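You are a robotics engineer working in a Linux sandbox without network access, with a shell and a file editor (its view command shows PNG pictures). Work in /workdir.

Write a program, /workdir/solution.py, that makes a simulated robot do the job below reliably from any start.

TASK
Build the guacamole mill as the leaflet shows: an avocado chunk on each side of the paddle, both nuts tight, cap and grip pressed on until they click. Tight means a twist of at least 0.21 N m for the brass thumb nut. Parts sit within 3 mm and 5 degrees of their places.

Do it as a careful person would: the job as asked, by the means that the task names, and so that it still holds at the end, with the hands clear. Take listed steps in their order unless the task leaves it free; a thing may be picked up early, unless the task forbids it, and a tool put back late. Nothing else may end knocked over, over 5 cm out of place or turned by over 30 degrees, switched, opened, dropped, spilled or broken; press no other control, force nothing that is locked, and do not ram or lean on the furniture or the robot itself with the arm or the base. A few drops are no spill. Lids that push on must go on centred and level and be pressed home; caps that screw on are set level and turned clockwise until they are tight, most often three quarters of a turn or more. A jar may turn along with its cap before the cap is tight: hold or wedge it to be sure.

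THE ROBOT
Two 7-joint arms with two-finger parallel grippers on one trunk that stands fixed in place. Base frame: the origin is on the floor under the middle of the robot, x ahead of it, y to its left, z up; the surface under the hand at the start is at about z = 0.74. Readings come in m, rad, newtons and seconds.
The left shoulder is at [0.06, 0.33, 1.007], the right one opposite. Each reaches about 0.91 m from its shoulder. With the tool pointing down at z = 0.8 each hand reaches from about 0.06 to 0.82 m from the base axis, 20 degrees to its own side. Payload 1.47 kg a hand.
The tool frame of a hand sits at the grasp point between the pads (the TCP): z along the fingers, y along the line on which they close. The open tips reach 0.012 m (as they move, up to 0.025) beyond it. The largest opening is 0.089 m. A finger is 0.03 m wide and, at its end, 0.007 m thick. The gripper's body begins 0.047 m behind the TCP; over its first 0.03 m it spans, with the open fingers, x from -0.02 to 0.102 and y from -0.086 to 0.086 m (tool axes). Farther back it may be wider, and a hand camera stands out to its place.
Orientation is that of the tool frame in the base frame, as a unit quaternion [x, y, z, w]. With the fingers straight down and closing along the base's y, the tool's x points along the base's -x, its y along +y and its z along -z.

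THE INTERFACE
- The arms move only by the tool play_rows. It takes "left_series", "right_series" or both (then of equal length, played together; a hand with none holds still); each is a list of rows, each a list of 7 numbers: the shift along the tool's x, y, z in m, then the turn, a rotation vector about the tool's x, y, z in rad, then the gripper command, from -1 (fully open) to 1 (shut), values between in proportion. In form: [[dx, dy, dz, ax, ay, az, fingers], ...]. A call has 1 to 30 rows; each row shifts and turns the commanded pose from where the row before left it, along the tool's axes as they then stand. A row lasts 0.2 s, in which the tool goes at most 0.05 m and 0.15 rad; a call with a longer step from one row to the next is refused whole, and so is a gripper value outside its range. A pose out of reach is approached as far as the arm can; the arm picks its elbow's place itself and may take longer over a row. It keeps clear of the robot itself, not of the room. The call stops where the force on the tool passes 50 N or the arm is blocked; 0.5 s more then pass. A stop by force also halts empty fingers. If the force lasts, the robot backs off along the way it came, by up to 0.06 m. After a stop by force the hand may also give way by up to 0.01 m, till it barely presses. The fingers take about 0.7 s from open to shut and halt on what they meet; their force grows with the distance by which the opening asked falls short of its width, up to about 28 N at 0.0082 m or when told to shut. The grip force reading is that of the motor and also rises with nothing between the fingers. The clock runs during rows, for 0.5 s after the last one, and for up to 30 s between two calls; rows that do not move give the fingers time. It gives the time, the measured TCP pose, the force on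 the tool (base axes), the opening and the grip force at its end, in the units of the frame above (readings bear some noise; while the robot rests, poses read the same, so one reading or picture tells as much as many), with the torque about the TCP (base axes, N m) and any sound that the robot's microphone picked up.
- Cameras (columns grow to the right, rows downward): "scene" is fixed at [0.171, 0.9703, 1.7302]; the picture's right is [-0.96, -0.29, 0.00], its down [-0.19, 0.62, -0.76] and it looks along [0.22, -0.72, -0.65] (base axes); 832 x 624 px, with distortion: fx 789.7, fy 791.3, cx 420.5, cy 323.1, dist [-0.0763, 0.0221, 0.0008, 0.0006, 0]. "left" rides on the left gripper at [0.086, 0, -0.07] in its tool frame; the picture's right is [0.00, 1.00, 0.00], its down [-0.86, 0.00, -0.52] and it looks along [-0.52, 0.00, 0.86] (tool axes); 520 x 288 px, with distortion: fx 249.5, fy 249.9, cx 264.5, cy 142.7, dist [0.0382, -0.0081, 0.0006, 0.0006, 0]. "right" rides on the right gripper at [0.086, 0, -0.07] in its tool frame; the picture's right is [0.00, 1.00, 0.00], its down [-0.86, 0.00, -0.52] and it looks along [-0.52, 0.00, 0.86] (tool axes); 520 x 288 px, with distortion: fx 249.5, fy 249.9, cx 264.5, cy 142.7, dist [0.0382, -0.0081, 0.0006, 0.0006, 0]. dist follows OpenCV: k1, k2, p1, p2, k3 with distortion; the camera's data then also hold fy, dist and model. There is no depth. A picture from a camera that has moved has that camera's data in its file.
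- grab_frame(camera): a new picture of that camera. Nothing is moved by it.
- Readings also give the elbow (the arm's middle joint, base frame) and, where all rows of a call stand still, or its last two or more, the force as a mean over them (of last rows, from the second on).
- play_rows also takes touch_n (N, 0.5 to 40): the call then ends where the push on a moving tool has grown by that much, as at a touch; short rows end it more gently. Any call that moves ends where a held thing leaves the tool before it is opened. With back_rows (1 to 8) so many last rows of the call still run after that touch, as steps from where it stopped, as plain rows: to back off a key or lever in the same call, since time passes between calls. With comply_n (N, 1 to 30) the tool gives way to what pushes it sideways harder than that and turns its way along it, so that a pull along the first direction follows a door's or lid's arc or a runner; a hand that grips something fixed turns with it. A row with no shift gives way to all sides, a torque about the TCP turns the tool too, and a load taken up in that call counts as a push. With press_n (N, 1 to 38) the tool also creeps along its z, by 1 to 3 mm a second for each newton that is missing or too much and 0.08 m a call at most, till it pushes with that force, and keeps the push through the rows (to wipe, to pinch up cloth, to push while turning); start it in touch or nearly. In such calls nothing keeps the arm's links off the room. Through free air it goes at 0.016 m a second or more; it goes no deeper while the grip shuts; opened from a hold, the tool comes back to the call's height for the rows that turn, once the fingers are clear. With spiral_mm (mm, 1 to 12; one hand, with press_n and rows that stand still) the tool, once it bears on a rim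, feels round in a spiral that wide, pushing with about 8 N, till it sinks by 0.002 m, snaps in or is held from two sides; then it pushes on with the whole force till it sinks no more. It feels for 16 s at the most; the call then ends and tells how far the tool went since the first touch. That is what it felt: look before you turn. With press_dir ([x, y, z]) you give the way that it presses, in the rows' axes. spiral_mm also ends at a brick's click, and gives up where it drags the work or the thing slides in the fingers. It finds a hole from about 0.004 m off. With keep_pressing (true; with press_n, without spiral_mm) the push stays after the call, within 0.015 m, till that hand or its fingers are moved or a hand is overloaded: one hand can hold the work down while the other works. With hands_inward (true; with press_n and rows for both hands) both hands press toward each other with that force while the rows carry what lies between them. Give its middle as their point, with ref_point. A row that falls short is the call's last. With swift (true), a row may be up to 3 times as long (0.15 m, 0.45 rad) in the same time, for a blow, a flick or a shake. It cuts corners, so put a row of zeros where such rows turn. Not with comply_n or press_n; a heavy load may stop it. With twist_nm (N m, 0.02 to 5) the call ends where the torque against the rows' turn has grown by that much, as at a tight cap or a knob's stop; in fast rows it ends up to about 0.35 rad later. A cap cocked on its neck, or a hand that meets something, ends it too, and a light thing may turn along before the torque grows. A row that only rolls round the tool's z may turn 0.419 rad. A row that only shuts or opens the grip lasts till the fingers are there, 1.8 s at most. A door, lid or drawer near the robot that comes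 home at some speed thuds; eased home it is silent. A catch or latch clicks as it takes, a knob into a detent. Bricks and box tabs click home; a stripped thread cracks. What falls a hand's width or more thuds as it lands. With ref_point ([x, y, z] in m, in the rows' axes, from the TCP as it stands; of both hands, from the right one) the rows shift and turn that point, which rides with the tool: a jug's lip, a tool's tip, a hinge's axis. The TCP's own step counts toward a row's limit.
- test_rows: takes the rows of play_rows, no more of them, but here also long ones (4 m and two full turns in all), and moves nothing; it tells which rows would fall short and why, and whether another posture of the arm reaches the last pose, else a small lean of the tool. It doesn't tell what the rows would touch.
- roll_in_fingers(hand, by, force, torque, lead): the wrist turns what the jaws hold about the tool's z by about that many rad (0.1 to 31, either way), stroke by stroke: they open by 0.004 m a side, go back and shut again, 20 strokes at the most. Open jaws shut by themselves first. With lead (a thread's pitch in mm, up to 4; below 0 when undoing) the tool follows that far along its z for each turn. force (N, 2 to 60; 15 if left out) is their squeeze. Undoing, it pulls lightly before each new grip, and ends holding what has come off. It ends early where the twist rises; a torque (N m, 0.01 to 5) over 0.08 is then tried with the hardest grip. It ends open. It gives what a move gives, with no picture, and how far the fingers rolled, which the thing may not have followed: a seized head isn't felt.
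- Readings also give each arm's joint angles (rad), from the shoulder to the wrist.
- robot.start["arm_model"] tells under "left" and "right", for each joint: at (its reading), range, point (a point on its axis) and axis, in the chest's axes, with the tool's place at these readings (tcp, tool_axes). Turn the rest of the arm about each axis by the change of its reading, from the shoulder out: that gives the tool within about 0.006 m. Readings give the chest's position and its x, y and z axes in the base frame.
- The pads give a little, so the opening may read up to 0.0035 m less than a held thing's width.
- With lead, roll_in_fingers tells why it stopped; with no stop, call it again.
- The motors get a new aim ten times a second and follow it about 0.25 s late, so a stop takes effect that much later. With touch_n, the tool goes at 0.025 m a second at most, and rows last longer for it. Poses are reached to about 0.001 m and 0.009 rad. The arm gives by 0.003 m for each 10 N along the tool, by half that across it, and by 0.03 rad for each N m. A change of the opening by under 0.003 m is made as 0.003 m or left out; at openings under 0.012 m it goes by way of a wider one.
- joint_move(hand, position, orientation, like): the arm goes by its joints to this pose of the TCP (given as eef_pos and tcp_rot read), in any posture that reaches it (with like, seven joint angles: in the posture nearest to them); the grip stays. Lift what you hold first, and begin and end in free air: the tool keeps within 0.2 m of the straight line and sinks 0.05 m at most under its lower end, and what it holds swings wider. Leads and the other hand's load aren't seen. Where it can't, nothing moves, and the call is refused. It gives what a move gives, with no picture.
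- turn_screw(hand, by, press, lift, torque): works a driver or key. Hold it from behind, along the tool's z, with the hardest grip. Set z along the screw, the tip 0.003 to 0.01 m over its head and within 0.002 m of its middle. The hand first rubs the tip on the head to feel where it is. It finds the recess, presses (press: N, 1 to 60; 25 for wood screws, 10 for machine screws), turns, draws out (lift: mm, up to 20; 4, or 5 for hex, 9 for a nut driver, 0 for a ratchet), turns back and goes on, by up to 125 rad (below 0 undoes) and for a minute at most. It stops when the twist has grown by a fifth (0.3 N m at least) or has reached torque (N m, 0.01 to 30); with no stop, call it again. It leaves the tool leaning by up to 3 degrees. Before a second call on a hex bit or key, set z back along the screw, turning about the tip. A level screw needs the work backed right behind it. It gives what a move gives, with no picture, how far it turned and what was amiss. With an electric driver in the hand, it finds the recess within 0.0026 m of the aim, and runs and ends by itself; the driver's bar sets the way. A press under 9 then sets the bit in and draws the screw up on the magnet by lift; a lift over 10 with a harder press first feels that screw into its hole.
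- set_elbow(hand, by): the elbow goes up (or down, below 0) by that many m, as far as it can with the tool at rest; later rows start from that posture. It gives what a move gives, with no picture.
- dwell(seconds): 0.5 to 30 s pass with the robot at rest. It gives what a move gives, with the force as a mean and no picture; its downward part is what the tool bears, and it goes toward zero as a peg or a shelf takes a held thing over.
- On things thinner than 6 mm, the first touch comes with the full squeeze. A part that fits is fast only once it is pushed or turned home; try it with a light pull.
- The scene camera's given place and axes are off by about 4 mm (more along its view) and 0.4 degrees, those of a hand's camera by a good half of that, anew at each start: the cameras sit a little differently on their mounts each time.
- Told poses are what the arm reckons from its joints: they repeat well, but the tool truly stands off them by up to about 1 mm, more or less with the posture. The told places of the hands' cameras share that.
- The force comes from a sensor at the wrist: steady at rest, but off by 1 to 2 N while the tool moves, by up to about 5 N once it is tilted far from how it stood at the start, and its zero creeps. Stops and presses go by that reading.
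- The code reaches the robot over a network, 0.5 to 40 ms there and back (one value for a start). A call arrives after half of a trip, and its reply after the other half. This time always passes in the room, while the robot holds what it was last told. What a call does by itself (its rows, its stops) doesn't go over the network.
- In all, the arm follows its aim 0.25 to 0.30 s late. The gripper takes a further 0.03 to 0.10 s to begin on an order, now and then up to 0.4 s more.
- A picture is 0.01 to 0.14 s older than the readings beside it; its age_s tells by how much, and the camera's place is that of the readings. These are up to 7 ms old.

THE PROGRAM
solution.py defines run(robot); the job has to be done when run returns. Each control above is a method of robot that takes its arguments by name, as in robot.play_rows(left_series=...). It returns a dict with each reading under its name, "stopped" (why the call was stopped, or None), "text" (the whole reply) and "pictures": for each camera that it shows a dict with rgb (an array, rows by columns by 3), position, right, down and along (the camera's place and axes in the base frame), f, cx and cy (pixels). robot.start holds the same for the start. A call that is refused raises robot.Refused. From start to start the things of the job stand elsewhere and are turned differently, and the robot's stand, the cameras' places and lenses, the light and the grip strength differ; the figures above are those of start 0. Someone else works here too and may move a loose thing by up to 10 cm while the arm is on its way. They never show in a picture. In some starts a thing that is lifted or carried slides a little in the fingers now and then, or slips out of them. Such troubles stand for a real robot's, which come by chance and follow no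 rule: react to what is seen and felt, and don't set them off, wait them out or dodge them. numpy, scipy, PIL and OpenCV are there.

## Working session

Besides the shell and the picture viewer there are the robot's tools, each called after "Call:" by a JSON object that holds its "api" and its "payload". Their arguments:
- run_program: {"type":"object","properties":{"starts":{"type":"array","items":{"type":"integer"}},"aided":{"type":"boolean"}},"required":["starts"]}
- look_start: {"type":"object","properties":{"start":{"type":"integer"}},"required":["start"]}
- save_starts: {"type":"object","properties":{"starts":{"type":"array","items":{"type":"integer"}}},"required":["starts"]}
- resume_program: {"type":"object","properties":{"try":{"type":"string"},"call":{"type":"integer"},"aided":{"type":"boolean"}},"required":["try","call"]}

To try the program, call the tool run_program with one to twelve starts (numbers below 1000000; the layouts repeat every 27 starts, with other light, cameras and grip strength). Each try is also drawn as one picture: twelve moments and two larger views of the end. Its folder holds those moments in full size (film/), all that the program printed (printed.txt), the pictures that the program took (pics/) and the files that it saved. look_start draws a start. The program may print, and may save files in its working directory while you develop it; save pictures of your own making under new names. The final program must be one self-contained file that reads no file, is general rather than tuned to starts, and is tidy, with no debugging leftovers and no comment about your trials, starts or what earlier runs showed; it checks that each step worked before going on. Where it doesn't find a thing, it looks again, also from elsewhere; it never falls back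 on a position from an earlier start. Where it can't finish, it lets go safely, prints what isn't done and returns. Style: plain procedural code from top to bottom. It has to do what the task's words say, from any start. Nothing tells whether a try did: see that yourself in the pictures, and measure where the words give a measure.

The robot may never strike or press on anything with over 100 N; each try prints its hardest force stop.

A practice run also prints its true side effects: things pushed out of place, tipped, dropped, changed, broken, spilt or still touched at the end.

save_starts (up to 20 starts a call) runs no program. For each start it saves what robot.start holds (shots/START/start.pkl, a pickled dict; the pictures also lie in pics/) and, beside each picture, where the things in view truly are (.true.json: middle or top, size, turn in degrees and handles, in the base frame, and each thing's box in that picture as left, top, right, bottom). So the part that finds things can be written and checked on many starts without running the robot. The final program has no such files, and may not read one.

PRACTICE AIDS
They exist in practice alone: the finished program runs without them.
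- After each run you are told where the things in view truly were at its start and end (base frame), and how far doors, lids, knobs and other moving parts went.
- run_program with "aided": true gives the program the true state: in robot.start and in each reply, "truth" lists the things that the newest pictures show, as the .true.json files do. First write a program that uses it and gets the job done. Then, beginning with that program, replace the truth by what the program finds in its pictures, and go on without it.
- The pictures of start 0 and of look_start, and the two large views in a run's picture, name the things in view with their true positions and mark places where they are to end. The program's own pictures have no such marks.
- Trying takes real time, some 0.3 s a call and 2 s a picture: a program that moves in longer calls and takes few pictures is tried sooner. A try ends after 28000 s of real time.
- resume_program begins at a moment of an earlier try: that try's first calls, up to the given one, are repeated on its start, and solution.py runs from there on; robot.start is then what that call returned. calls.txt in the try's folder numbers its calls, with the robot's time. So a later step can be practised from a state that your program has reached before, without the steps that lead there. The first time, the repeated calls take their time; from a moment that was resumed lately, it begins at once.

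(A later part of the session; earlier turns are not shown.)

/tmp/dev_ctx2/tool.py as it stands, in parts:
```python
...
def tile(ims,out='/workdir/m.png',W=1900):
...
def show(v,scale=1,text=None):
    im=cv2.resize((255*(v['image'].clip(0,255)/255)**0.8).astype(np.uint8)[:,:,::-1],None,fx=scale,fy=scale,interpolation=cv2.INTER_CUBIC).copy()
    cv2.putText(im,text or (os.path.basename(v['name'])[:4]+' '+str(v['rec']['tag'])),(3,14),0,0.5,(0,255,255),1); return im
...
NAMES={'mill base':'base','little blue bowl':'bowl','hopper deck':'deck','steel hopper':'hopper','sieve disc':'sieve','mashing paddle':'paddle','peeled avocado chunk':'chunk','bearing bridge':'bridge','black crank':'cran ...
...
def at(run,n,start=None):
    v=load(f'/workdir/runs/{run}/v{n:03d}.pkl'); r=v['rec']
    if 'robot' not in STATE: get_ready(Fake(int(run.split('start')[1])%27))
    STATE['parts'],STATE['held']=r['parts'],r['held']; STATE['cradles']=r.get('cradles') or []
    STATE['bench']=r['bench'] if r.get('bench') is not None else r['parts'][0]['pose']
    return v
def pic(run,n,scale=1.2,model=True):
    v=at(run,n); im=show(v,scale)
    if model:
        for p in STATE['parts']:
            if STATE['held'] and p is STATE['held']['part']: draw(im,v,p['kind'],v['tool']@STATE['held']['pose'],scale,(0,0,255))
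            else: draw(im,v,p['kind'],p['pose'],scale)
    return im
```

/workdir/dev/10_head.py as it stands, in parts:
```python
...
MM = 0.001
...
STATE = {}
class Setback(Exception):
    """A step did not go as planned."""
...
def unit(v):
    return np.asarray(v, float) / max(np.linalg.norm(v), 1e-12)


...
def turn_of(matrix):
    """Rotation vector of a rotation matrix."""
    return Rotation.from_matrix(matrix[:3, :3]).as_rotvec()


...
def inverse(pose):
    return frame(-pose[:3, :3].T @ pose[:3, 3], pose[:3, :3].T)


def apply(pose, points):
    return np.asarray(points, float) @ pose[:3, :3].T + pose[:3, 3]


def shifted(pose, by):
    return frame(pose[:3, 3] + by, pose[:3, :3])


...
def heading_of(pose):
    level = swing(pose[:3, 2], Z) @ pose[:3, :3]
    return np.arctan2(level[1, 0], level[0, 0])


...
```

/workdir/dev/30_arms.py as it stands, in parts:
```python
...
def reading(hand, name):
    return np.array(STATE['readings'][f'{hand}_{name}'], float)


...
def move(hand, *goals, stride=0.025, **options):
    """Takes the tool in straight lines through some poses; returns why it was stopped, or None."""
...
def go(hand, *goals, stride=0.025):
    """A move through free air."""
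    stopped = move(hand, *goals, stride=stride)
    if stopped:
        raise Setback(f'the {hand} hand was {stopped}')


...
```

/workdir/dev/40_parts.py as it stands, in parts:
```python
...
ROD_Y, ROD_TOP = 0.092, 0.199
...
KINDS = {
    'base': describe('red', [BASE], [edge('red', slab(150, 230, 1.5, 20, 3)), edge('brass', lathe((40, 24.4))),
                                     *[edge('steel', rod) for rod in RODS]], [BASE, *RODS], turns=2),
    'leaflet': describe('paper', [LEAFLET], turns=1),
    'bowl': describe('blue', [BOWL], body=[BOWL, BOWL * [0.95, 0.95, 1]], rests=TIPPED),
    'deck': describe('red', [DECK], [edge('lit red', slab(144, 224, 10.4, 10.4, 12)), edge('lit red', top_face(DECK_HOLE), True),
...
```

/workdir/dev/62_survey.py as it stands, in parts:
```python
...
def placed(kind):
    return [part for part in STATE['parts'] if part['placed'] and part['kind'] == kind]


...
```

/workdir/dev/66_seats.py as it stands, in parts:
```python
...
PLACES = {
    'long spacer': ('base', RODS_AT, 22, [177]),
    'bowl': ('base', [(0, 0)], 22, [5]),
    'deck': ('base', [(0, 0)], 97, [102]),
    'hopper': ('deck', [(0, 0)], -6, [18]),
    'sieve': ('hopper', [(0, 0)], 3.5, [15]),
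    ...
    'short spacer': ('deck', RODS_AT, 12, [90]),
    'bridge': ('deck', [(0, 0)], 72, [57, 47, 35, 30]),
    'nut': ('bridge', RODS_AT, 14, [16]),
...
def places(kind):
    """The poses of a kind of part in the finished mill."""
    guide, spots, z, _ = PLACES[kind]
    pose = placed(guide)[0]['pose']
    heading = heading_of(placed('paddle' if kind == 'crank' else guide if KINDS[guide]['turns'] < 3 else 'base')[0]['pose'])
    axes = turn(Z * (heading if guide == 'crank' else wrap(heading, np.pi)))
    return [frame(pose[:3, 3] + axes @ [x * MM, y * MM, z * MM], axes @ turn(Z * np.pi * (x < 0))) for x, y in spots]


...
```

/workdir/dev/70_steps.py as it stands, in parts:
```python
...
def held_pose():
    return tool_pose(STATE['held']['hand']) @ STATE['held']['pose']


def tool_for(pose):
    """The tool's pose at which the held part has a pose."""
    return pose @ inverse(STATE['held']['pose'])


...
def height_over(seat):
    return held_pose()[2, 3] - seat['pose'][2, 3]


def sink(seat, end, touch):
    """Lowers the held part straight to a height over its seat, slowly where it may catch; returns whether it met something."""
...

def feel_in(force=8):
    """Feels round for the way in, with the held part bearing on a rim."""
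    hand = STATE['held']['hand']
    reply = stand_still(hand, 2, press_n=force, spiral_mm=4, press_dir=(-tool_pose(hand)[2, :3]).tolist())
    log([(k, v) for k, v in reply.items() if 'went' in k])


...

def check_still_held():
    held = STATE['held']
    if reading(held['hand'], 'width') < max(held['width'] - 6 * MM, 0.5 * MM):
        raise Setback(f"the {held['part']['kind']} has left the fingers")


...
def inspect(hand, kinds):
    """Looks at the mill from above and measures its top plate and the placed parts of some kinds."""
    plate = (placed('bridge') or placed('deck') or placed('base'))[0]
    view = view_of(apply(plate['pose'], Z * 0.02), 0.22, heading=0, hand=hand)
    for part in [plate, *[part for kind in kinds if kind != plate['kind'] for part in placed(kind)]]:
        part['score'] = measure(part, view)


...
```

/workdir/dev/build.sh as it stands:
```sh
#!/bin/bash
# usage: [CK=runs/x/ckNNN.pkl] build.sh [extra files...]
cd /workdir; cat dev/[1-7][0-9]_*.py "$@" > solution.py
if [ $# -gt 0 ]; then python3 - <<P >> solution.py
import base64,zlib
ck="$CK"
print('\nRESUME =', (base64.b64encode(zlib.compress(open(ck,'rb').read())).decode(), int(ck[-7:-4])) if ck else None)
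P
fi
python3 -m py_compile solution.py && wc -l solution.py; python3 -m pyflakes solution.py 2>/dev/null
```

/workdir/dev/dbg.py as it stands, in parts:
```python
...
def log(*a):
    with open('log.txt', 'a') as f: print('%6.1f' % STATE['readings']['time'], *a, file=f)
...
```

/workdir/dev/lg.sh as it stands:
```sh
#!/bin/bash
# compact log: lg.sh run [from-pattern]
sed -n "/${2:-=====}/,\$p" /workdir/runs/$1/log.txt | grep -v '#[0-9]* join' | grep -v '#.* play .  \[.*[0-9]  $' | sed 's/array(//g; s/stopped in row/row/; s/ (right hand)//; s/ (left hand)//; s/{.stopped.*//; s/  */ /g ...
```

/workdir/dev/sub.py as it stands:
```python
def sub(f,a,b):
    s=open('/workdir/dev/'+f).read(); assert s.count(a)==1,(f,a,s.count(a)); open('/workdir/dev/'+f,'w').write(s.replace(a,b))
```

```bash
cd /workdir && W=420 dev/lg.sh 017_start6 | tail -70
```

```text
 551.1 ===== bridge checkpoint 364
 552.9 #366 look right
 552.9 close look bridge [(0.87, [ 0.3393, -0.1517, 0.768 ]), 0)]
 561.0 #368 look right
 561.0 close look bridge [(0.91, [ 0.3391, -0.1517, 0.768 ]), 0)]
 571.6 #372 look right
 571.6 hover bridge 0.96 [ 0.0001 0.0001 -0. ] 0
 574.5 #374 play r {'touch_n': 4} [ 0.3404 -0.0392 0.8036] F [0.4, -0.1, -0.1] T [0.01, 0.06, -0.04] w 0.0519 0.0 
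 576.5 #375 play r {'touch_n': 4} [ 0.3406 -0.0397 0.7833] F [0.3, 0.0, 0.1] T [0.01, 0.05, -0.04] w 0.0519 0.1 
 577.7 #377 look right
 577.7 in hand 0.75 [-0.0009 0.0008 0.0004] [ 0.0144 0.2081 -0.4776]
 587.1 #383 look right
 587.1 in hand 0.48 [ 0.0001 0.0001 -0.0007] [-0.0013 -0.434 -0.0408]
 587.1 in hand 0.49 [ 0.0002 0.0001 -0.0008] [ 0.0019 -0.9168 -0.0464]
 590.4 over [0.0001 0.0001 0.0112] [ 0.0687 -0.0148 -0.007 ]
 591.9 #385 play r {'touch_n': 4} [ 0.6691 -0.4457 0.7717] F [0.3, -0.2, -0.7] T [0.09, 0.05, -0.03] w 0.0299 28.3 
 591.9 height 0.0003 [-0.0003 0.0001]
 595.6 ===== bridge checkpoint 388
 599.5 #390 look right
 599.5 close look bridge [(0.9, [ 0.6697, -0.5577, 0.747 ]), 0)]
 599.5 plan right 1.05 0.052 tool lean 0
 604.4 #393 look right
 604.4 hover bridge 0.88 [-0.0001 0.0002 0. ] 0
 607.3 #395 play r {'touch_n': 4} [ 0.6694 -0.5573 0.7871] F [0.3, 0.0, -0.3] T [0.0, 0.05, -0.01] w 0.0524 0.1 
 609.3 #396 play r {'touch_n': 4} [ 0.6695 -0.5573 0.7664] F [0.4, 0.1, -0.2] T [0.0, 0.05, 0.01] w 0.0524 0.0 
 610.2 #398 look right
 610.2 in hand 0.44 [ 0.0001 -0.0001 0.0001] [-0.0065 -0.0588 0.0389]
 620.1 #404 look right
 620.1 in hand 0.58 [-0.0002 0. -0.0003] [-0.0093 0.3589 -0.0381]
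 620.1 in hand 0.64 [-0.0015 0. 0.0004] [-0.0299 0.1991 -0.0044]
 621.4 over [0.0003 0.0001 0.0638] [ 0.124 0.1732 -0.1951]
 626.0 #406 play r {'touch_n': 4} [ 0.4601 -0.1532 0.9822] F [0.3, 0.0, 0.2] T [0.02, 0.05, 0.0] w 0.0299 27.6 row 21: TOUCH 
 626.0 height 0.0343 [ 0.0003 -0.0001]
 627.4 #407 play r {'touch_n': 4} [ 0.4606 -0.1529 0.9822] F [0.2, 0.1, 0.2] T [-0.01, 0.04, 0.0] w 0.0299 27.8 row 4: TOUCH 
 627.4 height 0.0343 [0.0008 0.0002]
 644.5 #408 play r {'press_n': 8, 'spiral_mm': 4} [ 0.4614 -0.1526 0.9819] F [0.1, 0.0, 7.4] T [-0.01, 0.1, 0.0] w 0.0299 28.2 {'the right tool went since the first touch': [0.0006, 0.0, 0.0]}
 644.5 [('the right tool went since the first touch', [0.0006, 0.0, 0.0])]
 645.9 #409 play r {'touch_n': 4} [ 0.4614 -0.153 0.982 ] F [0.3, 0.0, 0.6] T [0.0, 0.07, -0.01] w 0.0299 28.0 row 4: TOUCH 
 645.9 height 0.0341 [0.0018 0.0001]
 663.1 #410 play r {'press_n': 8, 'spiral_mm': 4} [ 0.4617 -0.1537 0.9822] F [0.1, 0.2, 6.0] T [-0.01, 0.1, -0.01] w 0.0299 27.7 {'the right tool went since the first touch': [0.0012, -0.0006, 0.0]}
 663.1 [('the right tool went since the first touch', [0.0012, -0.0006, 0.0])]
 664.3 #411 play r {'touch_n': 4} [ 0.461 -0.1535 0.9822] F [0.3, 0.2, 0.5] T [-0.01, 0.05, -0.01] w 0.0299 27.6 row 3: TOUCH 
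 664.3 height 0.0343 [ 0.0013 -0.0005]
 664.3 SETBACK the bridge does not go into its place
 664.3 #412 look right
 664.3 #413 look left
```

```bash
cd /workdir && cat > /tmp/a.py <<'E'
exec(open('/workdir/dev/tool.py').read())
ims=[]
for n in (404,412):
    v=at('017_start6',n)
    print(n,[(t['name'][-7:],t['centre'],t['tilt'],t['yaw']) for t in v['rec']['truth'] or [] if NAMES.get(t['name']) in ('paddle','bridge')], v['tool'][:3,3], v['opening'])
    ims.append(pic('017_start6',n,1.8,model=False))
    ims.append(pic('017_start6',n,1.8))
v=at('014_start6',248); ims.append(show(v,1.8))
v=at('014_start6',243); ims.append(show(v,1.8))
tile(ims)
E
python3 /tmp/a.py
```

```text
404 [(' paddle', [0.458, -0.152, 0.914], 0, -91.0), (' bridge', [0.46, -0.153, 1.003], 0, 89.0)] [ 0.46   -0.1534  1.0223] 0.0299
412 [(' paddle', [0.458, -0.153, 0.914], 0, -91.0), (' bridge', [0.461, -0.154, 0.963], 0, 89.0)] [ 0.4613 -0.1538  0.9822] 0.0299
```

View /workdir/m.png

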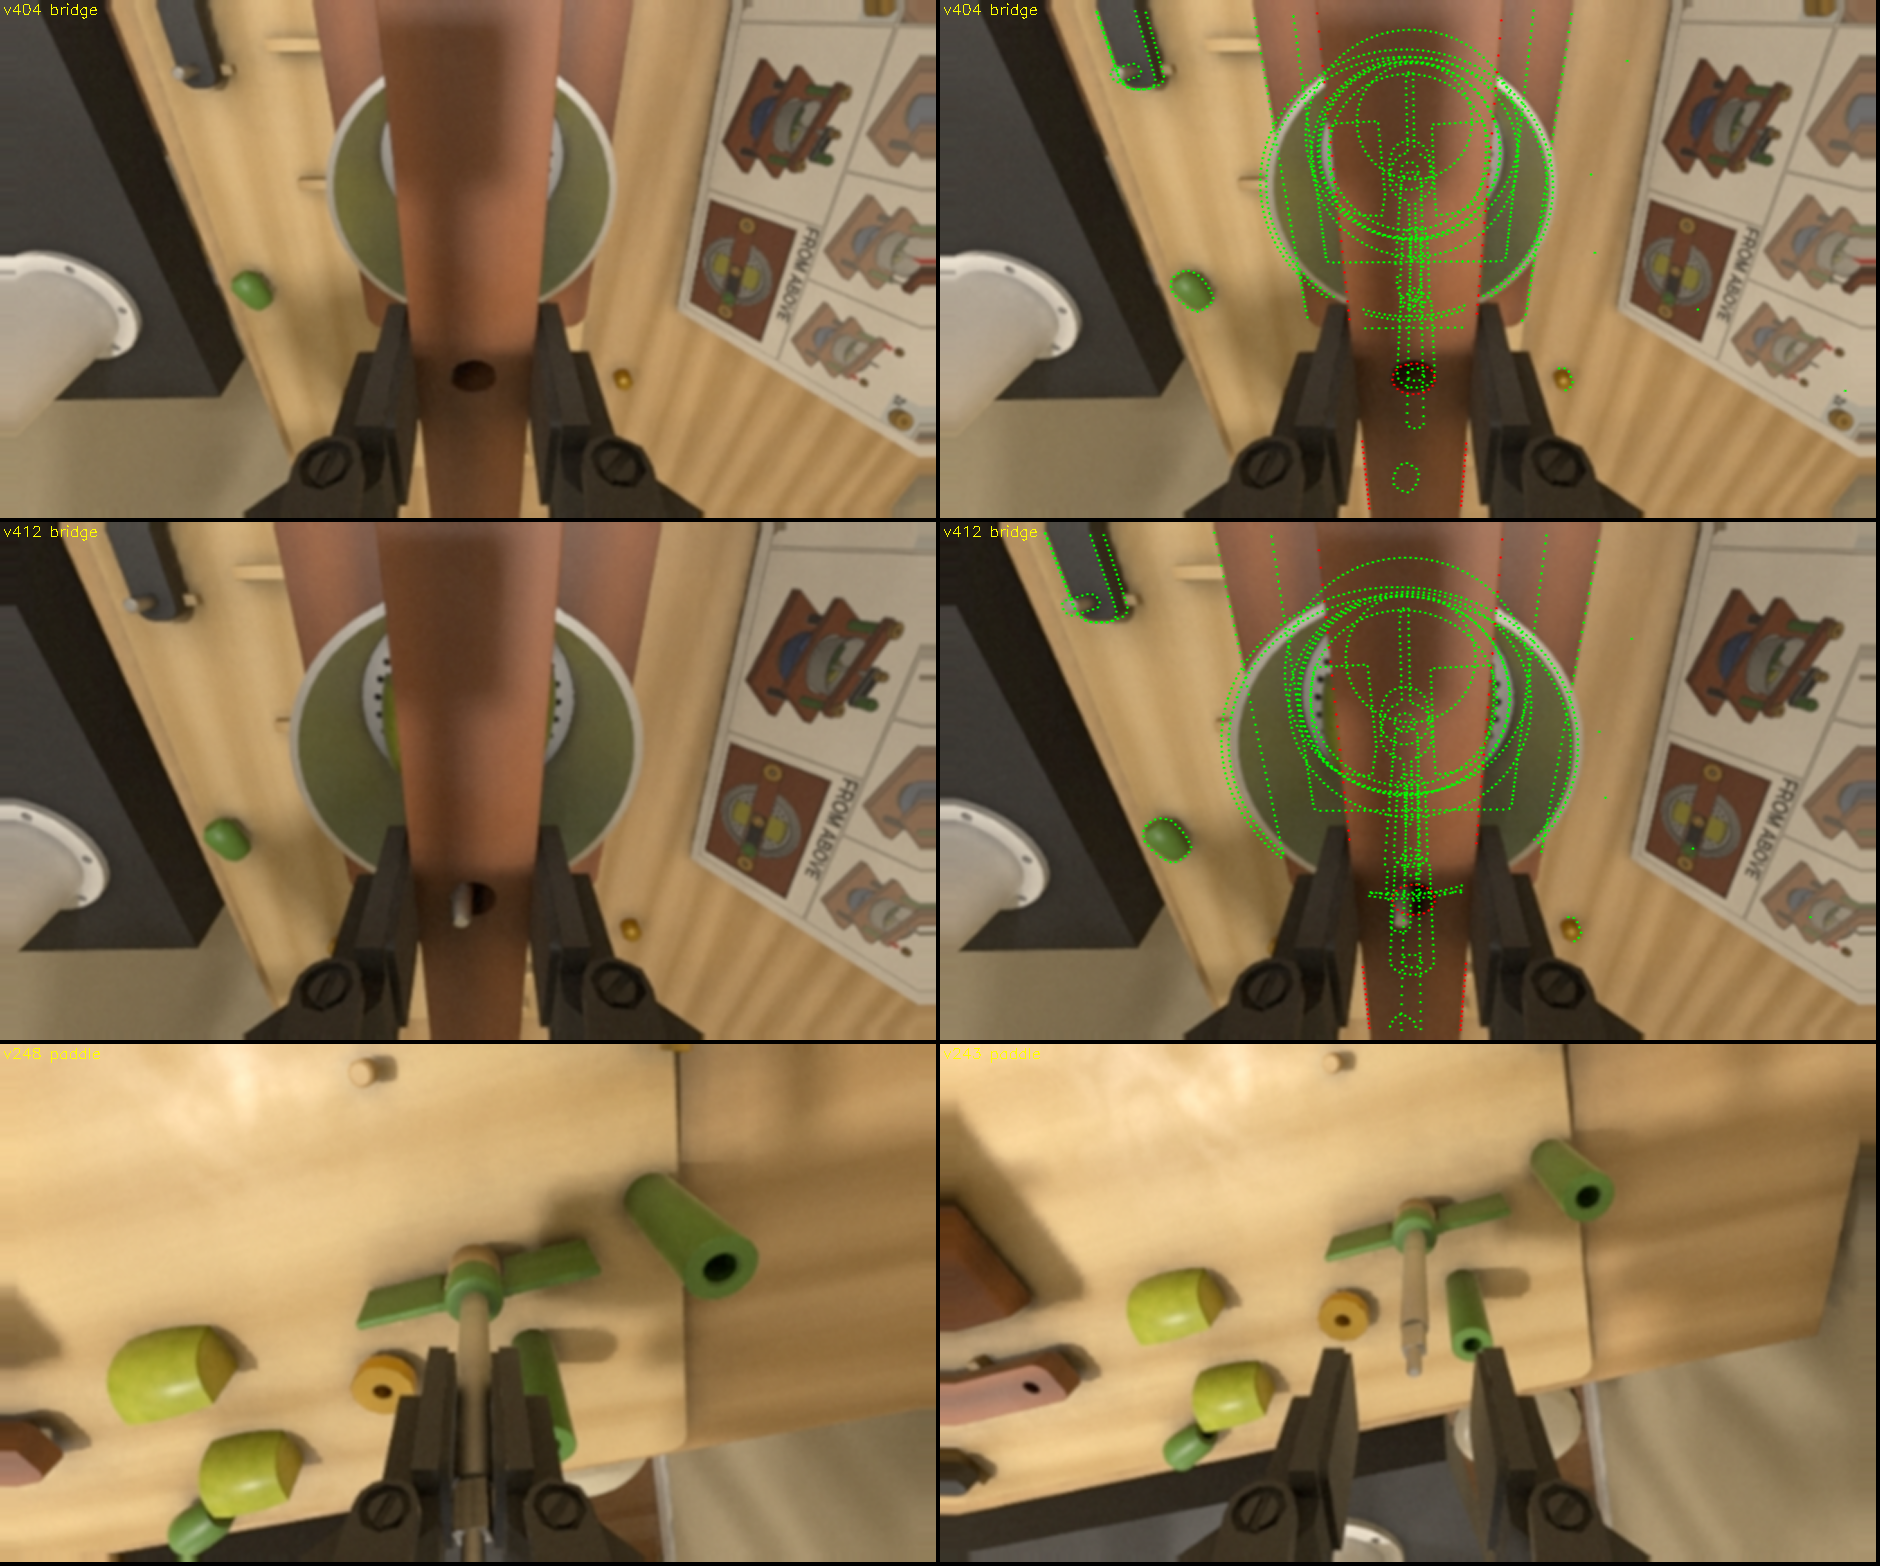

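```bash
cd /workdir && python3 - <<'E'
exec(open('dev/sub.py').read())
s=open('dev/70_steps.py').read()
a=s.index('def feel_in('); b=s.index('def check_still_held')
s=s[:a]+'''def bear_at(hand, goal):
    """Takes the tool to a pose close by; returns the force and the torque on it there."""
    go(hand, goal, goal, goal, goal, stride=0.002)
    return np.array([reading(hand, 'ft_force'), reading(hand, 'ft_torque')])


def feel_way(step):
    """Presses the held part lightly on what stops it, finds the spot from the torque and takes a step toward the way in."""
    hand, kind = STATE['held']['hand'], STATE['held']['part']['kind']
    start, pose = STATE['aim'][hand], held_pose()
    force, torque = bear_at(hand, shifted(start, -Z * 0.003)) - bear_at(hand, shifted(start, Z * 0.0015))
    if force[2] > 3:
        lever = np.cross(force, torque) / (force @ force)
        spot = start[:3, 3] + lever + force * (pose[2, 3] - start[2, 3] - lever[2]) / force[2]
        holes = apply(pose, [[0, y, 0] for y in {'deck': (-ROD_Y, ROD_Y), 'bridge': (-ROD_Y, 0, ROD_Y)}.get(kind, (0,))])
        away = min(spot - holes, key=np.linalg.norm) * (-1 if kind in ('bowl', 'hopper', 'sieve', 'paddle') else 1)
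        log('feel', force, torque, away)
        go(hand, shifted(STATE['aim'][hand], unit(away * [1, 1, 0]) * step))


def slide_down(seat, end, slack):
    """Lowers the held part to a height over its seat, or to a stop within a slack of it; feels its way where it catches."""
    kind, before, felt = STATE['held']['part']['kind'], np.inf, 0
    while felt < 8:
        met = sink(seat, end, touch=2.5 if kind == 'chunk' else 4)
        height = height_over(seat)
        log('height', round(height, 4), held_pose()[:2, 3] - seat['pose'][:2, 3])
        check_still_held()
        if not met or height < end + slack:
            return
        if height > before - MM:
            if not any(abs(height - catch) < 5 * MM for catch in seat['catches']):
                break
            feel_way(0.9 * MM)
            felt += 1
        before = min(before, height)
    raise Setback(f'the {kind} does not go into its place')


def lower_into(seat):
    """Lowers the held part into its seat. The bridge goes onto the paddle's shaft first, and with it to the rods."""
    hand, kind = STATE['held']['hand'], STATE['held']['part']['kind']
    top = max([0.004, *seat['catches']])
    go(hand, *[tool_for(shifted(seat['pose'], Z * (top + height))) for height in (0.014, 0.007)], stride=0.004)
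    log('over', held_pose()[:3, 3] - seat['pose'][:3, 3], np.degrees(turn_of(held_pose() @ inverse(seat['pose']))))
    if kind == 'bridge' and 'place' in seat:
        slide_down(seat, 0.0315, MM)
        go(hand, shifted(STATE['aim'][hand], (placed('deck')[0]['pose'] - seat['pose'])[:3, 3] * [1, 1, 0]), stride=0.001)
    slide_down(seat, *((0, 2.5 * MM) if seat['short'] else (-2.5 * MM, 4.5 * MM)))


'''+s[b:]
open('dev/70_steps.py','w').write(s)
sub('70_steps.py',"    for part in [plate, *[part for kind in kinds if kind != plate['kind'] for part in placed(kind)]]:","    kinds = {*kinds, *(['paddle'] if plate['kind'] == 'deck' else [])} - {plate['kind']}\n    for part in [plate, *[part for kind in PLACES if kind in kinds for part in placed(kind)]]:")
sub('66_seats.py',"'bridge': ('deck', [(0, 0)], 72,","'bridge': ('paddle', [(0, 0)], 71,")
sub('66_seats.py',"""    heading = heading_of(placed('paddle' if kind == 'crank' else guide if KINDS[guide]['turns'] < 3 else 'base')[0]['pose'])
""","""    pointer = placed({'chunk': 'paddle', 'crank': 'paddle', 'nut': 'bridge', 'grip': 'crank'}.get(kind, 'deck')) or placed('base')
    heading = heading_of(pointer[0]['pose'])
""")
E
CK=runs/017_start6/ck388.pkl dev/build.sh dev/dbg.py dev/e5.py
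```

```text
1565 solution.py
```

Call:
{"api": "resume_program", "payload": {"try": "017_start6", "call": 388, "aided": true}}

```text
start 6: the program ran to its end; ended at 630 s after 23 calls; force stops 0; side effects: mill bridge is still touched; picture: runs/018_start6/film.png
truly, at the start (base frame, m): mill base middle [0.459, -0.153, 0.852], turned -91.0 degrees; little blue bowl middle [0.481, -0.373, 0.78], turned -91.0 degrees; long spacer middle [0.578, -0.222, 0.777], turned -138.0 degrees; short spacer middle [0.38, -0.57, 0.782], turned 115.0 degrees; long spacer middle [0.511, -0.498, 0.789], turned 63.0 degrees; short spacer middle [0.323, -0.511, 0.782], turned -170.0 degrees; hopper deck middle [0.482, 0.137, 0.767], turned -91.0 degrees; steel hopper middle [0.305, 0.263, 0.785], turned 130.0 degrees; sieve disc middle [0.256, 0.058, 0.761], turned 97.0 degrees; mashing paddle middle [0.37, -0.497, 0.816], turned -91.0 degrees; peeled avocado chunk middle [0.363, -0.352, 0.766], turned -91.0 degrees; peeled avocado chunk middle [0.293, -0.351, 0.766], turned -91.0 degrees; bearing bridge middle [0.339, -0.151, 0.768], turned -91.0 degrees; black crank middle [0.275, -0.082, 0.777], turned -91.0 degrees; brass thumb nut middle [0.325, -0.44, 0.759], turned -111.0 degrees; brass thumb nut middle [0.444, -0.582, 0.759], turned -123.0 degrees
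truly, at the end (base frame, m): mill base middle [0.459, -0.153, 0.852], turned -91.0 degrees; little blue bowl middle [0.458, -0.152, 0.802], turned 12.0 degrees; short spacer middle [0.46, -0.06, 0.891], turned 170.0 degrees; long spacer middle [0.46, -0.061, 0.811], turned 106.0 degrees; short spacer middle [0.458, -0.245, 0.891], turned -103.0 degrees; hopper deck middle [0.459, -0.153, 0.855], turned -91.0 degrees; steel hopper middle [0.458, -0.153, 0.876], turned 114.0 degrees; sieve disc middle [0.458, -0.152, 0.856], turned 111.0 degrees; mashing paddle middle [0.459, -0.153, 0.914], turned -91.0 degrees; peeled avocado chunk middle [0.432, -0.155, 0.864], turned 90.0 degrees; peeled avocado chunk middle [0.484, -0.153, 0.864], turned -90.0 degrees; bearing bridge middle [0.46, -0.153, 0.936], turned 89.0 degrees; black crank middle [0.275, -0.082, 0.777], turned -91.0 degrees; brass thumb nut middle [0.325, -0.44, 0.759], turned -111.0 degrees; brass thumb nut middle [0.444, -0.582, 0.759], turned -123.0 degrees; brass shaft cap middle [0.612, -0.437, 0.749], turned 38.0 degrees
setback the bridge does not go into its place
```

```bash
cd /workdir && W=620 dev/lg.sh 018_start6 | tail -70
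```

```text
 595.6 ===== bridge checkpoint 388
 599.6 #390 look right
 599.6 close look bridge [(0.87, [ 0.6696, -0.5577, 0.747 ]), 0)]
 599.6 plan right 0.96 0.052 tool lean 0
 604.4 #393 look right
 604.4 hover bridge 0.89 [0.0002 0. 0. ] 0
 607.4 #395 play r {'touch_n': 4} [ 0.6698 -0.5575 0.787 ] F [0.3, 0.0, -0.1] T [0.0, 0.05, 0.0] w 0.0524 0.1 
 609.4 #396 play r {'touch_n': 4} [ 0.6698 -0.5576 0.7668] F [0.3, 0.0, -0.3] T [0.01, 0.05, 0.0] w 0.0524 0.0 
 610.5 #398 look right
 610.5 in hand 0.45 [ 0.0005 -0.0001 0.0001] [-0.0088 -0.243 0.0305]
 618.8 #404 look right
 618.8 in hand 0.58 [-0.0002 -0. -0.0003] [-0.0059 0.5 0.0158]
 618.8 in hand 0.64 [-0.0014 -0. 0.0003] [-0.0261 0.3215 0.0095]
 620.0 over [-0.0004 0.0004 0.064 ] [ 0.2367 -0.1524 -0.1485]
 624.8 #406 play r {'touch_n': 4} [ 0.4585 -0.1529 0.9794] F [0.3, 0.1, -0.8] T [-0.02, 0.04, 0.0] w 0.0299 28.3 
 624.8 height 0.0317 [0.0004 0.0005]
 628.6 #408 play r {'touch_n': 4} [ 0.4599 -0.153 0.955 ] F [-0.1, 0.0, 1.1] T [0.13, 0.05, 0.03] w 0.0299 27.2 row 12: TOUCH 
 628.6 height 0.0073 [0.0017 0.0004]
 629.6 #409 play r {'touch_n': 4} [ 0.46 -0.153 0.9548] F [0.4, 0.3, 0.6] T [-0.04, 0.06, 0.0] w 0.0299 28.0 row 2: TOUCH 
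 629.6 height 0.0071 [0.0018 0.0004]
 629.6 SETBACK the bridge does not go into its place
 629.6 #410 look right
 629.6 #411 look left
```

```bash
cd /workdir && cat > /tmp/a.py <<'E'
exec(open('/workdir/dev/tool.py').read())
ims=[]
for n in (410,):
    v=at('018_start6',n)
    print(n,[(t['name'][-7:],t['centre'],t['tilt'],t['yaw']) for t in v['rec']['truth'] or [] if NAMES.get(t['name']) in ('paddle','bridge','short spacer','base')], v['tool'][:3,3], v['opening'])
    print(np.degrees(heading_of(v['tool'])),[(p['kind'],p['pose'][:3,3],np.degrees(heading_of(p['pose']))) for p in STATE['parts'] if p['placed']], v['tool']@STATE['held']['pose'])
    ims.append(pic('018_start6',n,1.8,model=False))
    ims.append(pic('018_start6',n,1.8))
v=at('014_start6',279); ims.append(show(v,5)[900:1400,200:900]); ims.append(show(v,5)[900:1400,1900:2600])
tile(ims)
E
python3 /tmp/a.py; grep '#40[5-9]' runs/018_start6/log.txt | cut -c1-150
```

```text
410 [('ll base', [0.459, -0.153, 0.852], 0, -91.0), (' spacer', [0.46, -0.06, 0.891], 0, 170.0), (' spacer', [0.458, -0.245, 0.891], 0, -103.0), (' paddle', [0.459, -0.153, 0.914], 1, -91.0), (' bridge', [0.46, -0.153, 0.936], 4, 89.0)] [ 0.4601 -0.1532  0.9548] 0.0299
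136.0908446784609 [('base', array([ 0.4593, -0.1529,  0.7524]), np.float64(-0.7771997126470496)), ('leaflet', array([ 0.622 , -0.0589,  0.74  ]), np.float64(-6.908628956979254)), ('long spacer', array([ 0.461 , -0.0619,  0.7744]), np.float64(29.222797357877894)), ('long spacer', array([ 0.4573, -0.2444,  0.7744]), np.float64(14.222785423802314)), ('bowl', array([ 0.4582, -0.1515,  0.7744]), np.float64(74.2228191275121)), ('deck', array([ 0.4597, -0.153 ,  0.8494]), np.float64(179.2228001701323)), ('hopper', array([ 0.4565, -0.1528,  0.8439]), np.float64(-60.77720197858332)), ('sieve', array([ 0.4571, -0.1521,  0.8469]), np.float64(-45.77719986140466)), ('paddle', array([ 0.4581, -0.1534,  0.8499]), np.float64(179.516197652848)), ('chunk', array([ 0.4846, -0.1533,  0.8499]), np.float64(2.029907773040757)), ('chunk', array([ 0.4269, -0.1519,  0.8499]), np.float64(-178.24402014283675)), ('short spacer', array([ 0.4606, -0.0623,  0.8614]), np.float64(29.222802750793615)), ('short spacer', array([ 0.4584, -0.2443,  0.8614]), np.float64(-0.7772015090919286))] [[ 0.9999  0.0123  0.0015  0.46  ]
 [-0.0123  0.9999 -0.0064 -0.1532]
 [-0.0016  0.0064  1.      0.928 ]
 [ 0.      0.      0.      1.    ]]
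 620.0 #405 play r  [ 0.4577 -0.153   1.0117] F [0.3, 0.2, -0.7] T [-0.03, 0.06, 0.01] w 0.0299 28.1  
 624.8 #406 play r {'touch_n': 4} [ 0.4585 -0.1529  0.9794] F [0.3, 0.1, -0.8] T [-0.02, 0.04, 0.0] w 0.0299 28.3  
 625.8 #407 play r  [ 0.4593 -0.1528  0.9791] F [0.2, 0.1, -0.8] T [-0.01, 0.04, -0.01] w 0.0299 27.8  
 628.6 #408 play r {'touch_n': 4} [ 0.4599 -0.153   0.955 ] F [-0.1, 0.0, 1.1] T [0.13, 0.05, 0.03] w 0.0299 27.2 stopped in row 12 (right hand): TOUC
 629.6 #409 play r {'touch_n': 4} [ 0.46   -0.153   0.9548] F [0.4, 0.3, 0.6] T [-0.04, 0.06, 0.0] w 0.0299 28.0 stopped in row 2 (right hand): TOUCH 
```

View /workdir/m.png

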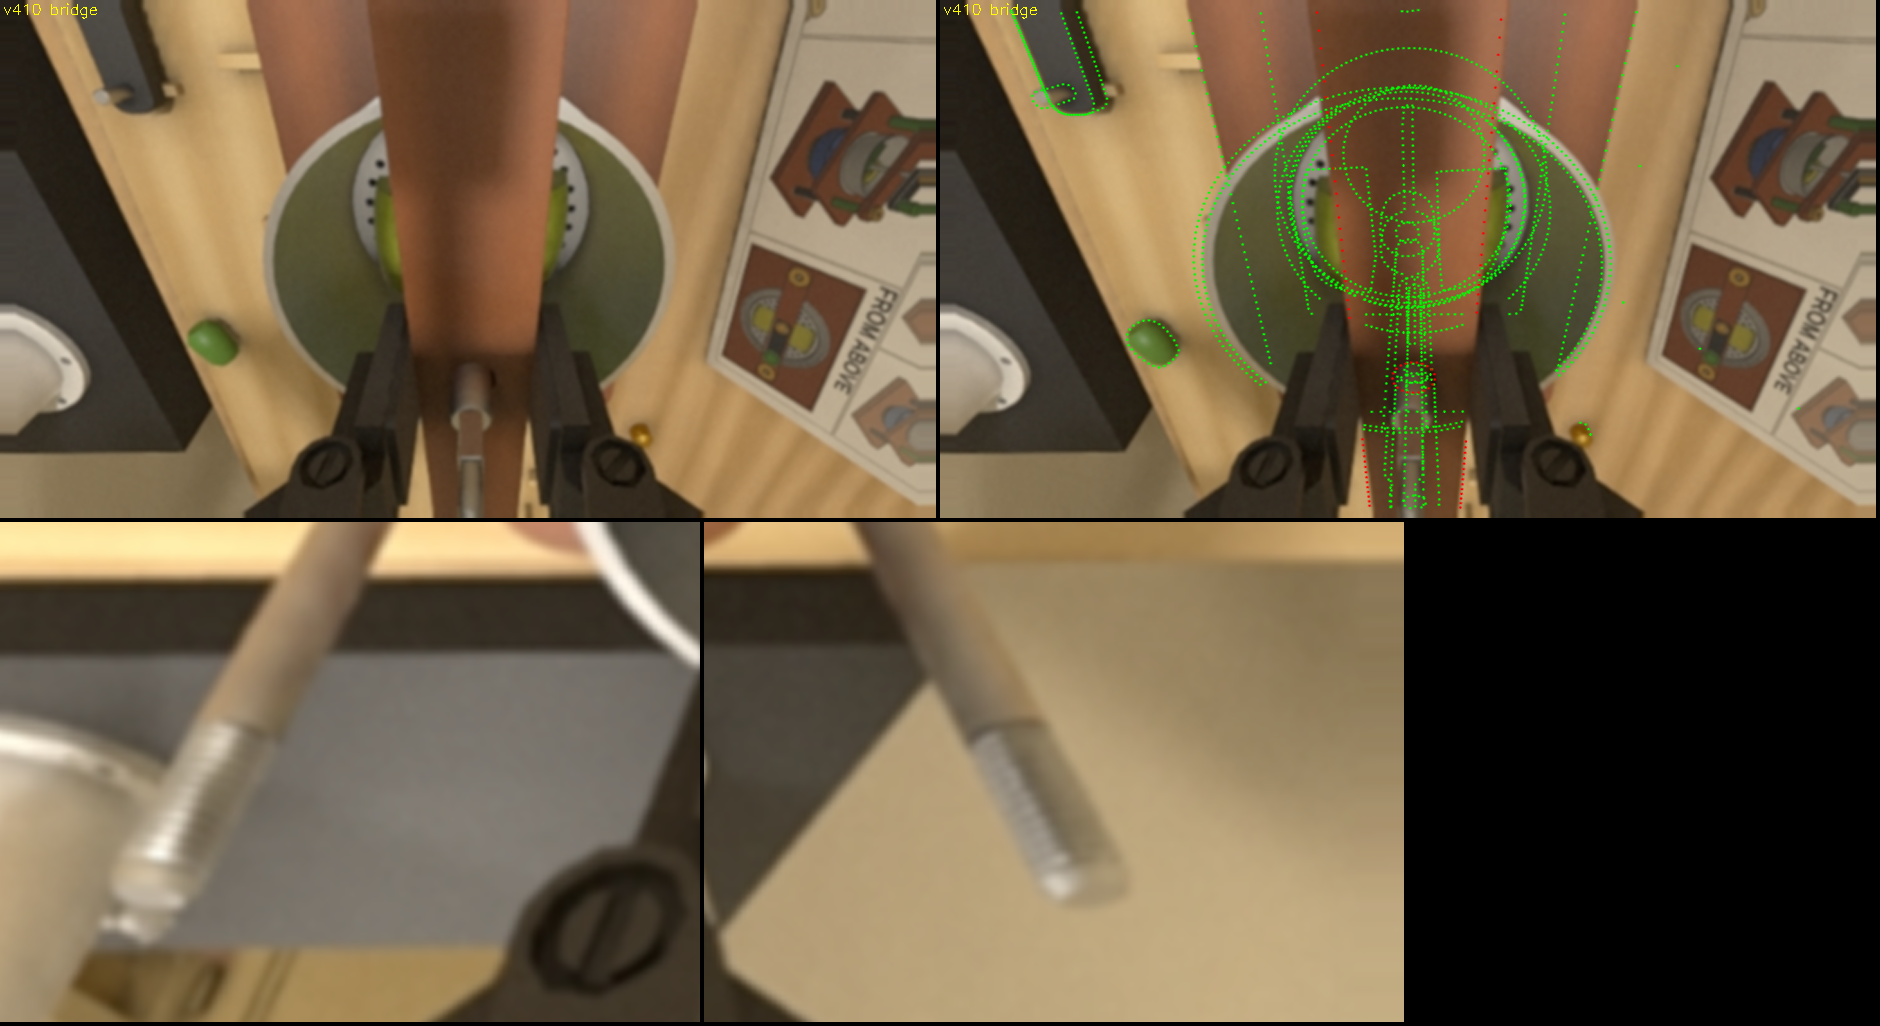

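```bash
cd /workdir && python3 - <<'E'
exec(open('dev/sub.py').read())
s=open('dev/70_steps.py').read()
a=s.index('def slide_down('); b=s.index('def lower_into')
s=s[:a]+'''def wiggle_down(depth):
    """Lowers the held part in small circles, past a ledge or a tight spot."""
    hand = STATE['held']['hand']
    ways = [[1.1 * MM * np.cos(row * np.pi / 4), 1.1 * MM * np.sin(row * np.pi / 4), -depth * row / 20] for row in range(20)]
    move(hand, *[shifted(STATE['aim'][hand], way) for way in [*ways, -Z * depth]], touch_n=12)


def slide_down(seat, end, slack):
    """Lowers the held part to a height over its seat, or to a stop within a slack of it; feels its way where it catches."""
    kind, before = STATE['held']['part']['kind'], np.inf
    for count in range(10):
        met = sink(seat, end, touch=2.5 if kind == 'chunk' else 4)
        height = height_over(seat)
        log('height', round(height, 4), held_pose()[:2, 3] - seat['pose'][:2, 3])
        check_still_held()
        if not met or height < end + slack:
            return
        if height > before - MM:
            if not seat['catches']:
                break
            if count % 4 != 3 and any(abs(height - catch) < 3.5 * MM for catch in seat['catches']):
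                feel_way(0.9 * MM)
            else:
                wiggle_down(min(height - end, 0.006))
        before = min(before, height)
    raise Setback(f'the {kind} does not go into its place')


'''+s[b:]
open('dev/70_steps.py','w').write(s)
E
CK=runs/017_start6/ck388.pkl dev/build.sh dev/dbg.py dev/e5.py
```

```text
1574 solution.py
```

Call:
{"api": "resume_program", "payload": {"try": "017_start6", "call": 388, "aided": true}}

```text
start 6: the program ran to its end; ended at 763 s after 66 calls; force stops 0; side effects: none; picture: runs/019_start6/film.png
truly, at the start (base frame, m): mill base middle [0.459, -0.153, 0.852], turned -91.0 degrees; little blue bowl middle [0.481, -0.373, 0.78], turned -91.0 degrees; long spacer middle [0.578, -0.222, 0.777], turned -138.0 degrees; short spacer middle [0.38, -0.57, 0.782], turned 115.0 degrees; long spacer middle [0.511, -0.498, 0.789], turned 63.0 degrees; short spacer middle [0.323, -0.511, 0.782], turned -170.0 degrees; hopper deck middle [0.482, 0.137, 0.767], turned -91.0 degrees; steel hopper middle [0.305, 0.263, 0.785], turned 130.0 degrees; sieve disc middle [0.256, 0.058, 0.761], turned 97.0 degrees; mashing paddle middle [0.37, -0.497, 0.816], turned -91.0 degrees; peeled avocado chunk middle [0.363, -0.352, 0.766], turned -91.0 degrees; peeled avocado chunk middle [0.293, -0.351, 0.766], turned -91.0 degrees; bearing bridge middle [0.339, -0.151, 0.768], turned -91.0 degrees; black crank middle [0.275, -0.082, 0.777], turned -91.0 degrees; brass thumb nut middle [0.325, -0.44, 0.759], turned -111.0 degrees; brass thumb nut middle [0.444, -0.582, 0.759], turned -123.0 degrees
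truly, at the end (base frame, m): mill base middle [0.459, -0.153, 0.852], turned -91.0 degrees; little blue bowl middle [0.458, -0.151, 0.802], turned 12.0 degrees; long spacer middle [0.46, -0.061, 0.811], turned 106.0 degrees; short spacer middle [0.458, -0.245, 0.891], turned -103.0 degrees; hopper deck middle [0.46, -0.153, 0.855], turned -91.0 degrees; steel hopper middle [0.458, -0.153, 0.876], turned 114.0 degrees; sieve disc middle [0.458, -0.152, 0.856], turned 111.0 degrees; mashing paddle middle [0.459, -0.152, 0.914], turned -91.0 degrees; peeled avocado chunk middle [0.432, -0.155, 0.864], turned 90.0 degrees; peeled avocado chunk middle [0.485, -0.153, 0.864], turned -90.0 degrees; bearing bridge middle [0.46, -0.152, 0.928], turned 89.0 degrees; black crank middle [0.275, -0.082, 0.777], turned -91.0 degrees; brass thumb nut middle [0.46, -0.061, 0.946], turned -5.0 degrees; brass thumb nut middle [0.444, -0.582, 0.759], turned -123.0 degrees; brass shaft cap middle [0.612, -0.437, 0.749], turned 38.0 degrees; green crank grip middle [0.256, -0.299, 0.764], turned 8.0 degrees
truly, parts that move: brown carton right bottom flap turns from 90 (shut) to 0 (open) degrees: -0 at the start, -0 to -0 on the way, -0 at the end
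```

```bash
cd /workdir && W=620 dev/lg.sh 019_start6 over | tail -90
```

```text
 671.2 hover nut 0.77 [-0.0001 -0. -0.0001] 0
 674.2 #436 play r {'touch_n': 4} [ 0.3254 -0.4402 0.7987] F [0.5, 0.2, -0.4] T [-0.04, 0.07, 0.0] w 0.0504 0.0 
 676.1 #437 play r {'touch_n': 4} [ 0.326 -0.4404 0.7785] F [0.3, 0.1, -0.1] T [-0.02, 0.04, 0.0] w 0.0504 0.0 
 677.3 #439 look right
 677.3 in hand 0.65 [-0.0005 -0.0001 -0.0001] [-0.0305 0.0378 0.0078]
 686.3 #445 look right
 686.3 in hand 0.59 [0.0001 0. 0. ] [-0.0102 -0.2881 -0.0104]
 686.3 in hand 0.56 [ 0.0005 -0. -0.0002] [ 0.006 -1.3079 -0.0252]
 689.8 #447 play r {'touch_n': 4} [ 0.4606 -0.0609 0.9765] F [-0.6, 0.6, -0.4] T [-0.02, 0.07, 0.0] w 0.0297 28.0 row 8: TOUCH 
 689.8 height 0.014571227961026278
 689.8 #448 look right
 689.8 ===== nut on rod checkpoint 448
 708.9 #449 roll r {'by': 6.28, 'force': 15, 'torque': 0.3, 'lead': 1.25} [ 0.4599 -0.0608 0.9749] F [0.2, 0.2, -0.2] T [-0.03, 0.04, 0.0] w 0.0449 0.1 {'fingers rolled': 6.283, 'strokes': 3}
 708.9 time: 708.9
left_eef_pos: [0.2601, 0.5599, 1.14]
left_tcp_rot: [0.921, 0.39, 0.002, 0.0]
left_ft_force: [-0.3, -0.5, 0.0]
left_mean force: [-0.23, -0.49, -0.03]
left_ft_torque: [0.07, -0.04, 0.01]
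left_width: 0.0299
left_gripper_force: 0.1
left_joint angles: [-0.859, -0.548, 0.002, 2.047, 0.003, 1.641, -0.058]
left_elbow: [-0.01, 0.2482, 1.2839]
right_eef_pos: [0.4599, -0.0608, 0.9749]
right_tcp_rot: [-0.7, 0.714, 0.003, 0.003]
right_ft_force: [0.2, 0.2, -0.2]
right_mean force: [0.22, 0.2, -0.3]
right_ft_torque: [-0.03, 0.04, 0.0]
right_width: 0.0449
right_gripper_force: 0.1
right_joint angles: [0.442, 0.035, 0.15, 1.977, 0.002, 1.126, 2.182]
right_elbow: [0.1129, -0.296, 1.298]
chest position: [-0.0001, 0.0001, 1.0069]
chest axes: [[1.0, 0.0, 0.0], [0.0, 1.0, 0.0], [0.0, 0.0, 1.0]]
fingers rolled: 6.283
strokes: 3
 708.9 height 0.01297009815530803
 708.9 #450 look right
 736.0 #451 roll r {'by': 6.28, 'force': 15, 'torque': 0.3, 'lead': 1.25} [ 0.46 -0.0612 0.974 ] F [0.3, 0.1, -0.1] T [-0.02, 0.05, 0.0] w 0.0449 0.2 {'fingers rolled': 6.283, 'strokes': 3}
 736.0 time: 736.0
left_eef_pos: [0.26, 0.56, 1.14]
left_tcp_rot: [0.921, 0.39, 0.002, 0.0]
left_ft_force: [-0.4, -0.6, 0.1]
left_mean force: [-0.36, -0.57, 0.14]
left_ft_torque: [0.09, -0.06, 0.01]
left_width: 0.0299
left_gripper_force: 0.1
left_joint angles: [-0.859, -0.548, 0.002, 2.047, 0.003, 1.641, -0.058]
left_elbow: [-0.01, 0.2482, 1.2839]
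right_eef_pos: [0.46, -0.0612, 0.974]
right_tcp_rot: [-0.703, 0.711, 0.0, 0.004]
right_ft_force: [0.3, 0.1, -0.1]
right_mean force: [0.22, 0.13, -0.27]
right_ft_torque: [-0.02, 0.05, 0.0]
right_width: 0.0449
right_gripper_force: 0.2
right_joint angles: [0.394, 0.03, 0.199, 1.988, -0.007, 1.114, 2.18]
right_elbow: [0.1119, -0.2973, 1.298]
chest position: [-0.0001, 0.0001, 1.0069]
chest axes: [[1.0, 0.0, 0.0], [0.0, 1.0, 0.0], [0.0, 0.0, 1.0]]
fingers rolled: 6.283
strokes: 3
 736.0 height 0.012070891452119259
 736.0 #452 look right
 763.1 #453 roll r {'by': 6.28, 'force': 15, 'torque': 0.3, 'lead': 1.25} [ 0.4599 -0.0606 0.9733] F [0.4, 0.2, -0.1] T [-0.04, 0.05, -0.01] w 0.0449 0.1 {'fingers rolled': 6.283, 'strokes': 3}
 763.1 time: 763.1
left_eef_pos: [0.26, 0.56, 1.14]
left_tcp_rot: [0.921, 0.39, 0.002, 0.0]
left_ft_force: [-0.4, -0.4, 0.2]
left_mean force: [-0.38, -0.45, 0.15]
left_ft_torque: [0.04, -0.05, 0.02]
left_width: 0.0299
left_gripper_force: 0.0
left_joint angles: [-0.859, -0.548, 0.002, 2.047, 0.003, 1.641, -0.058]
left_elbow: [-0.01, 0.2482, 1.2839]
right_eef_pos: [0.4599, -0.0606, 0.9733]
right_tcp_rot: [-0.702, 0.713, -0.001, 0.005]
right_ft_force: [0.4, 0.2, -0.1]
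right_mean force: [0.33, 0.27, -0.24]
right_ft_torque: [-0.04, 0.05, -0.01]
right_width: 0.0449
right_gripper_force: 0.1
right_joint angles: [0.367, 0.031, 0.229, 1.991, -0.007, 1.11, 2.185]
right_elbow: [0.1119, -0.2973, 1.298]
chest position: [-0.0001, 0.0001, 1.0069]
chest axes: [[1.0, 0.0, 0.0], [0.0, 1.0, 0.0], [0.0, 0.0, 1.0]]
fingers rolled: 6.283
strokes: 3
 763.1 height 0.011371625563568188
 763.1 #454 look right
```

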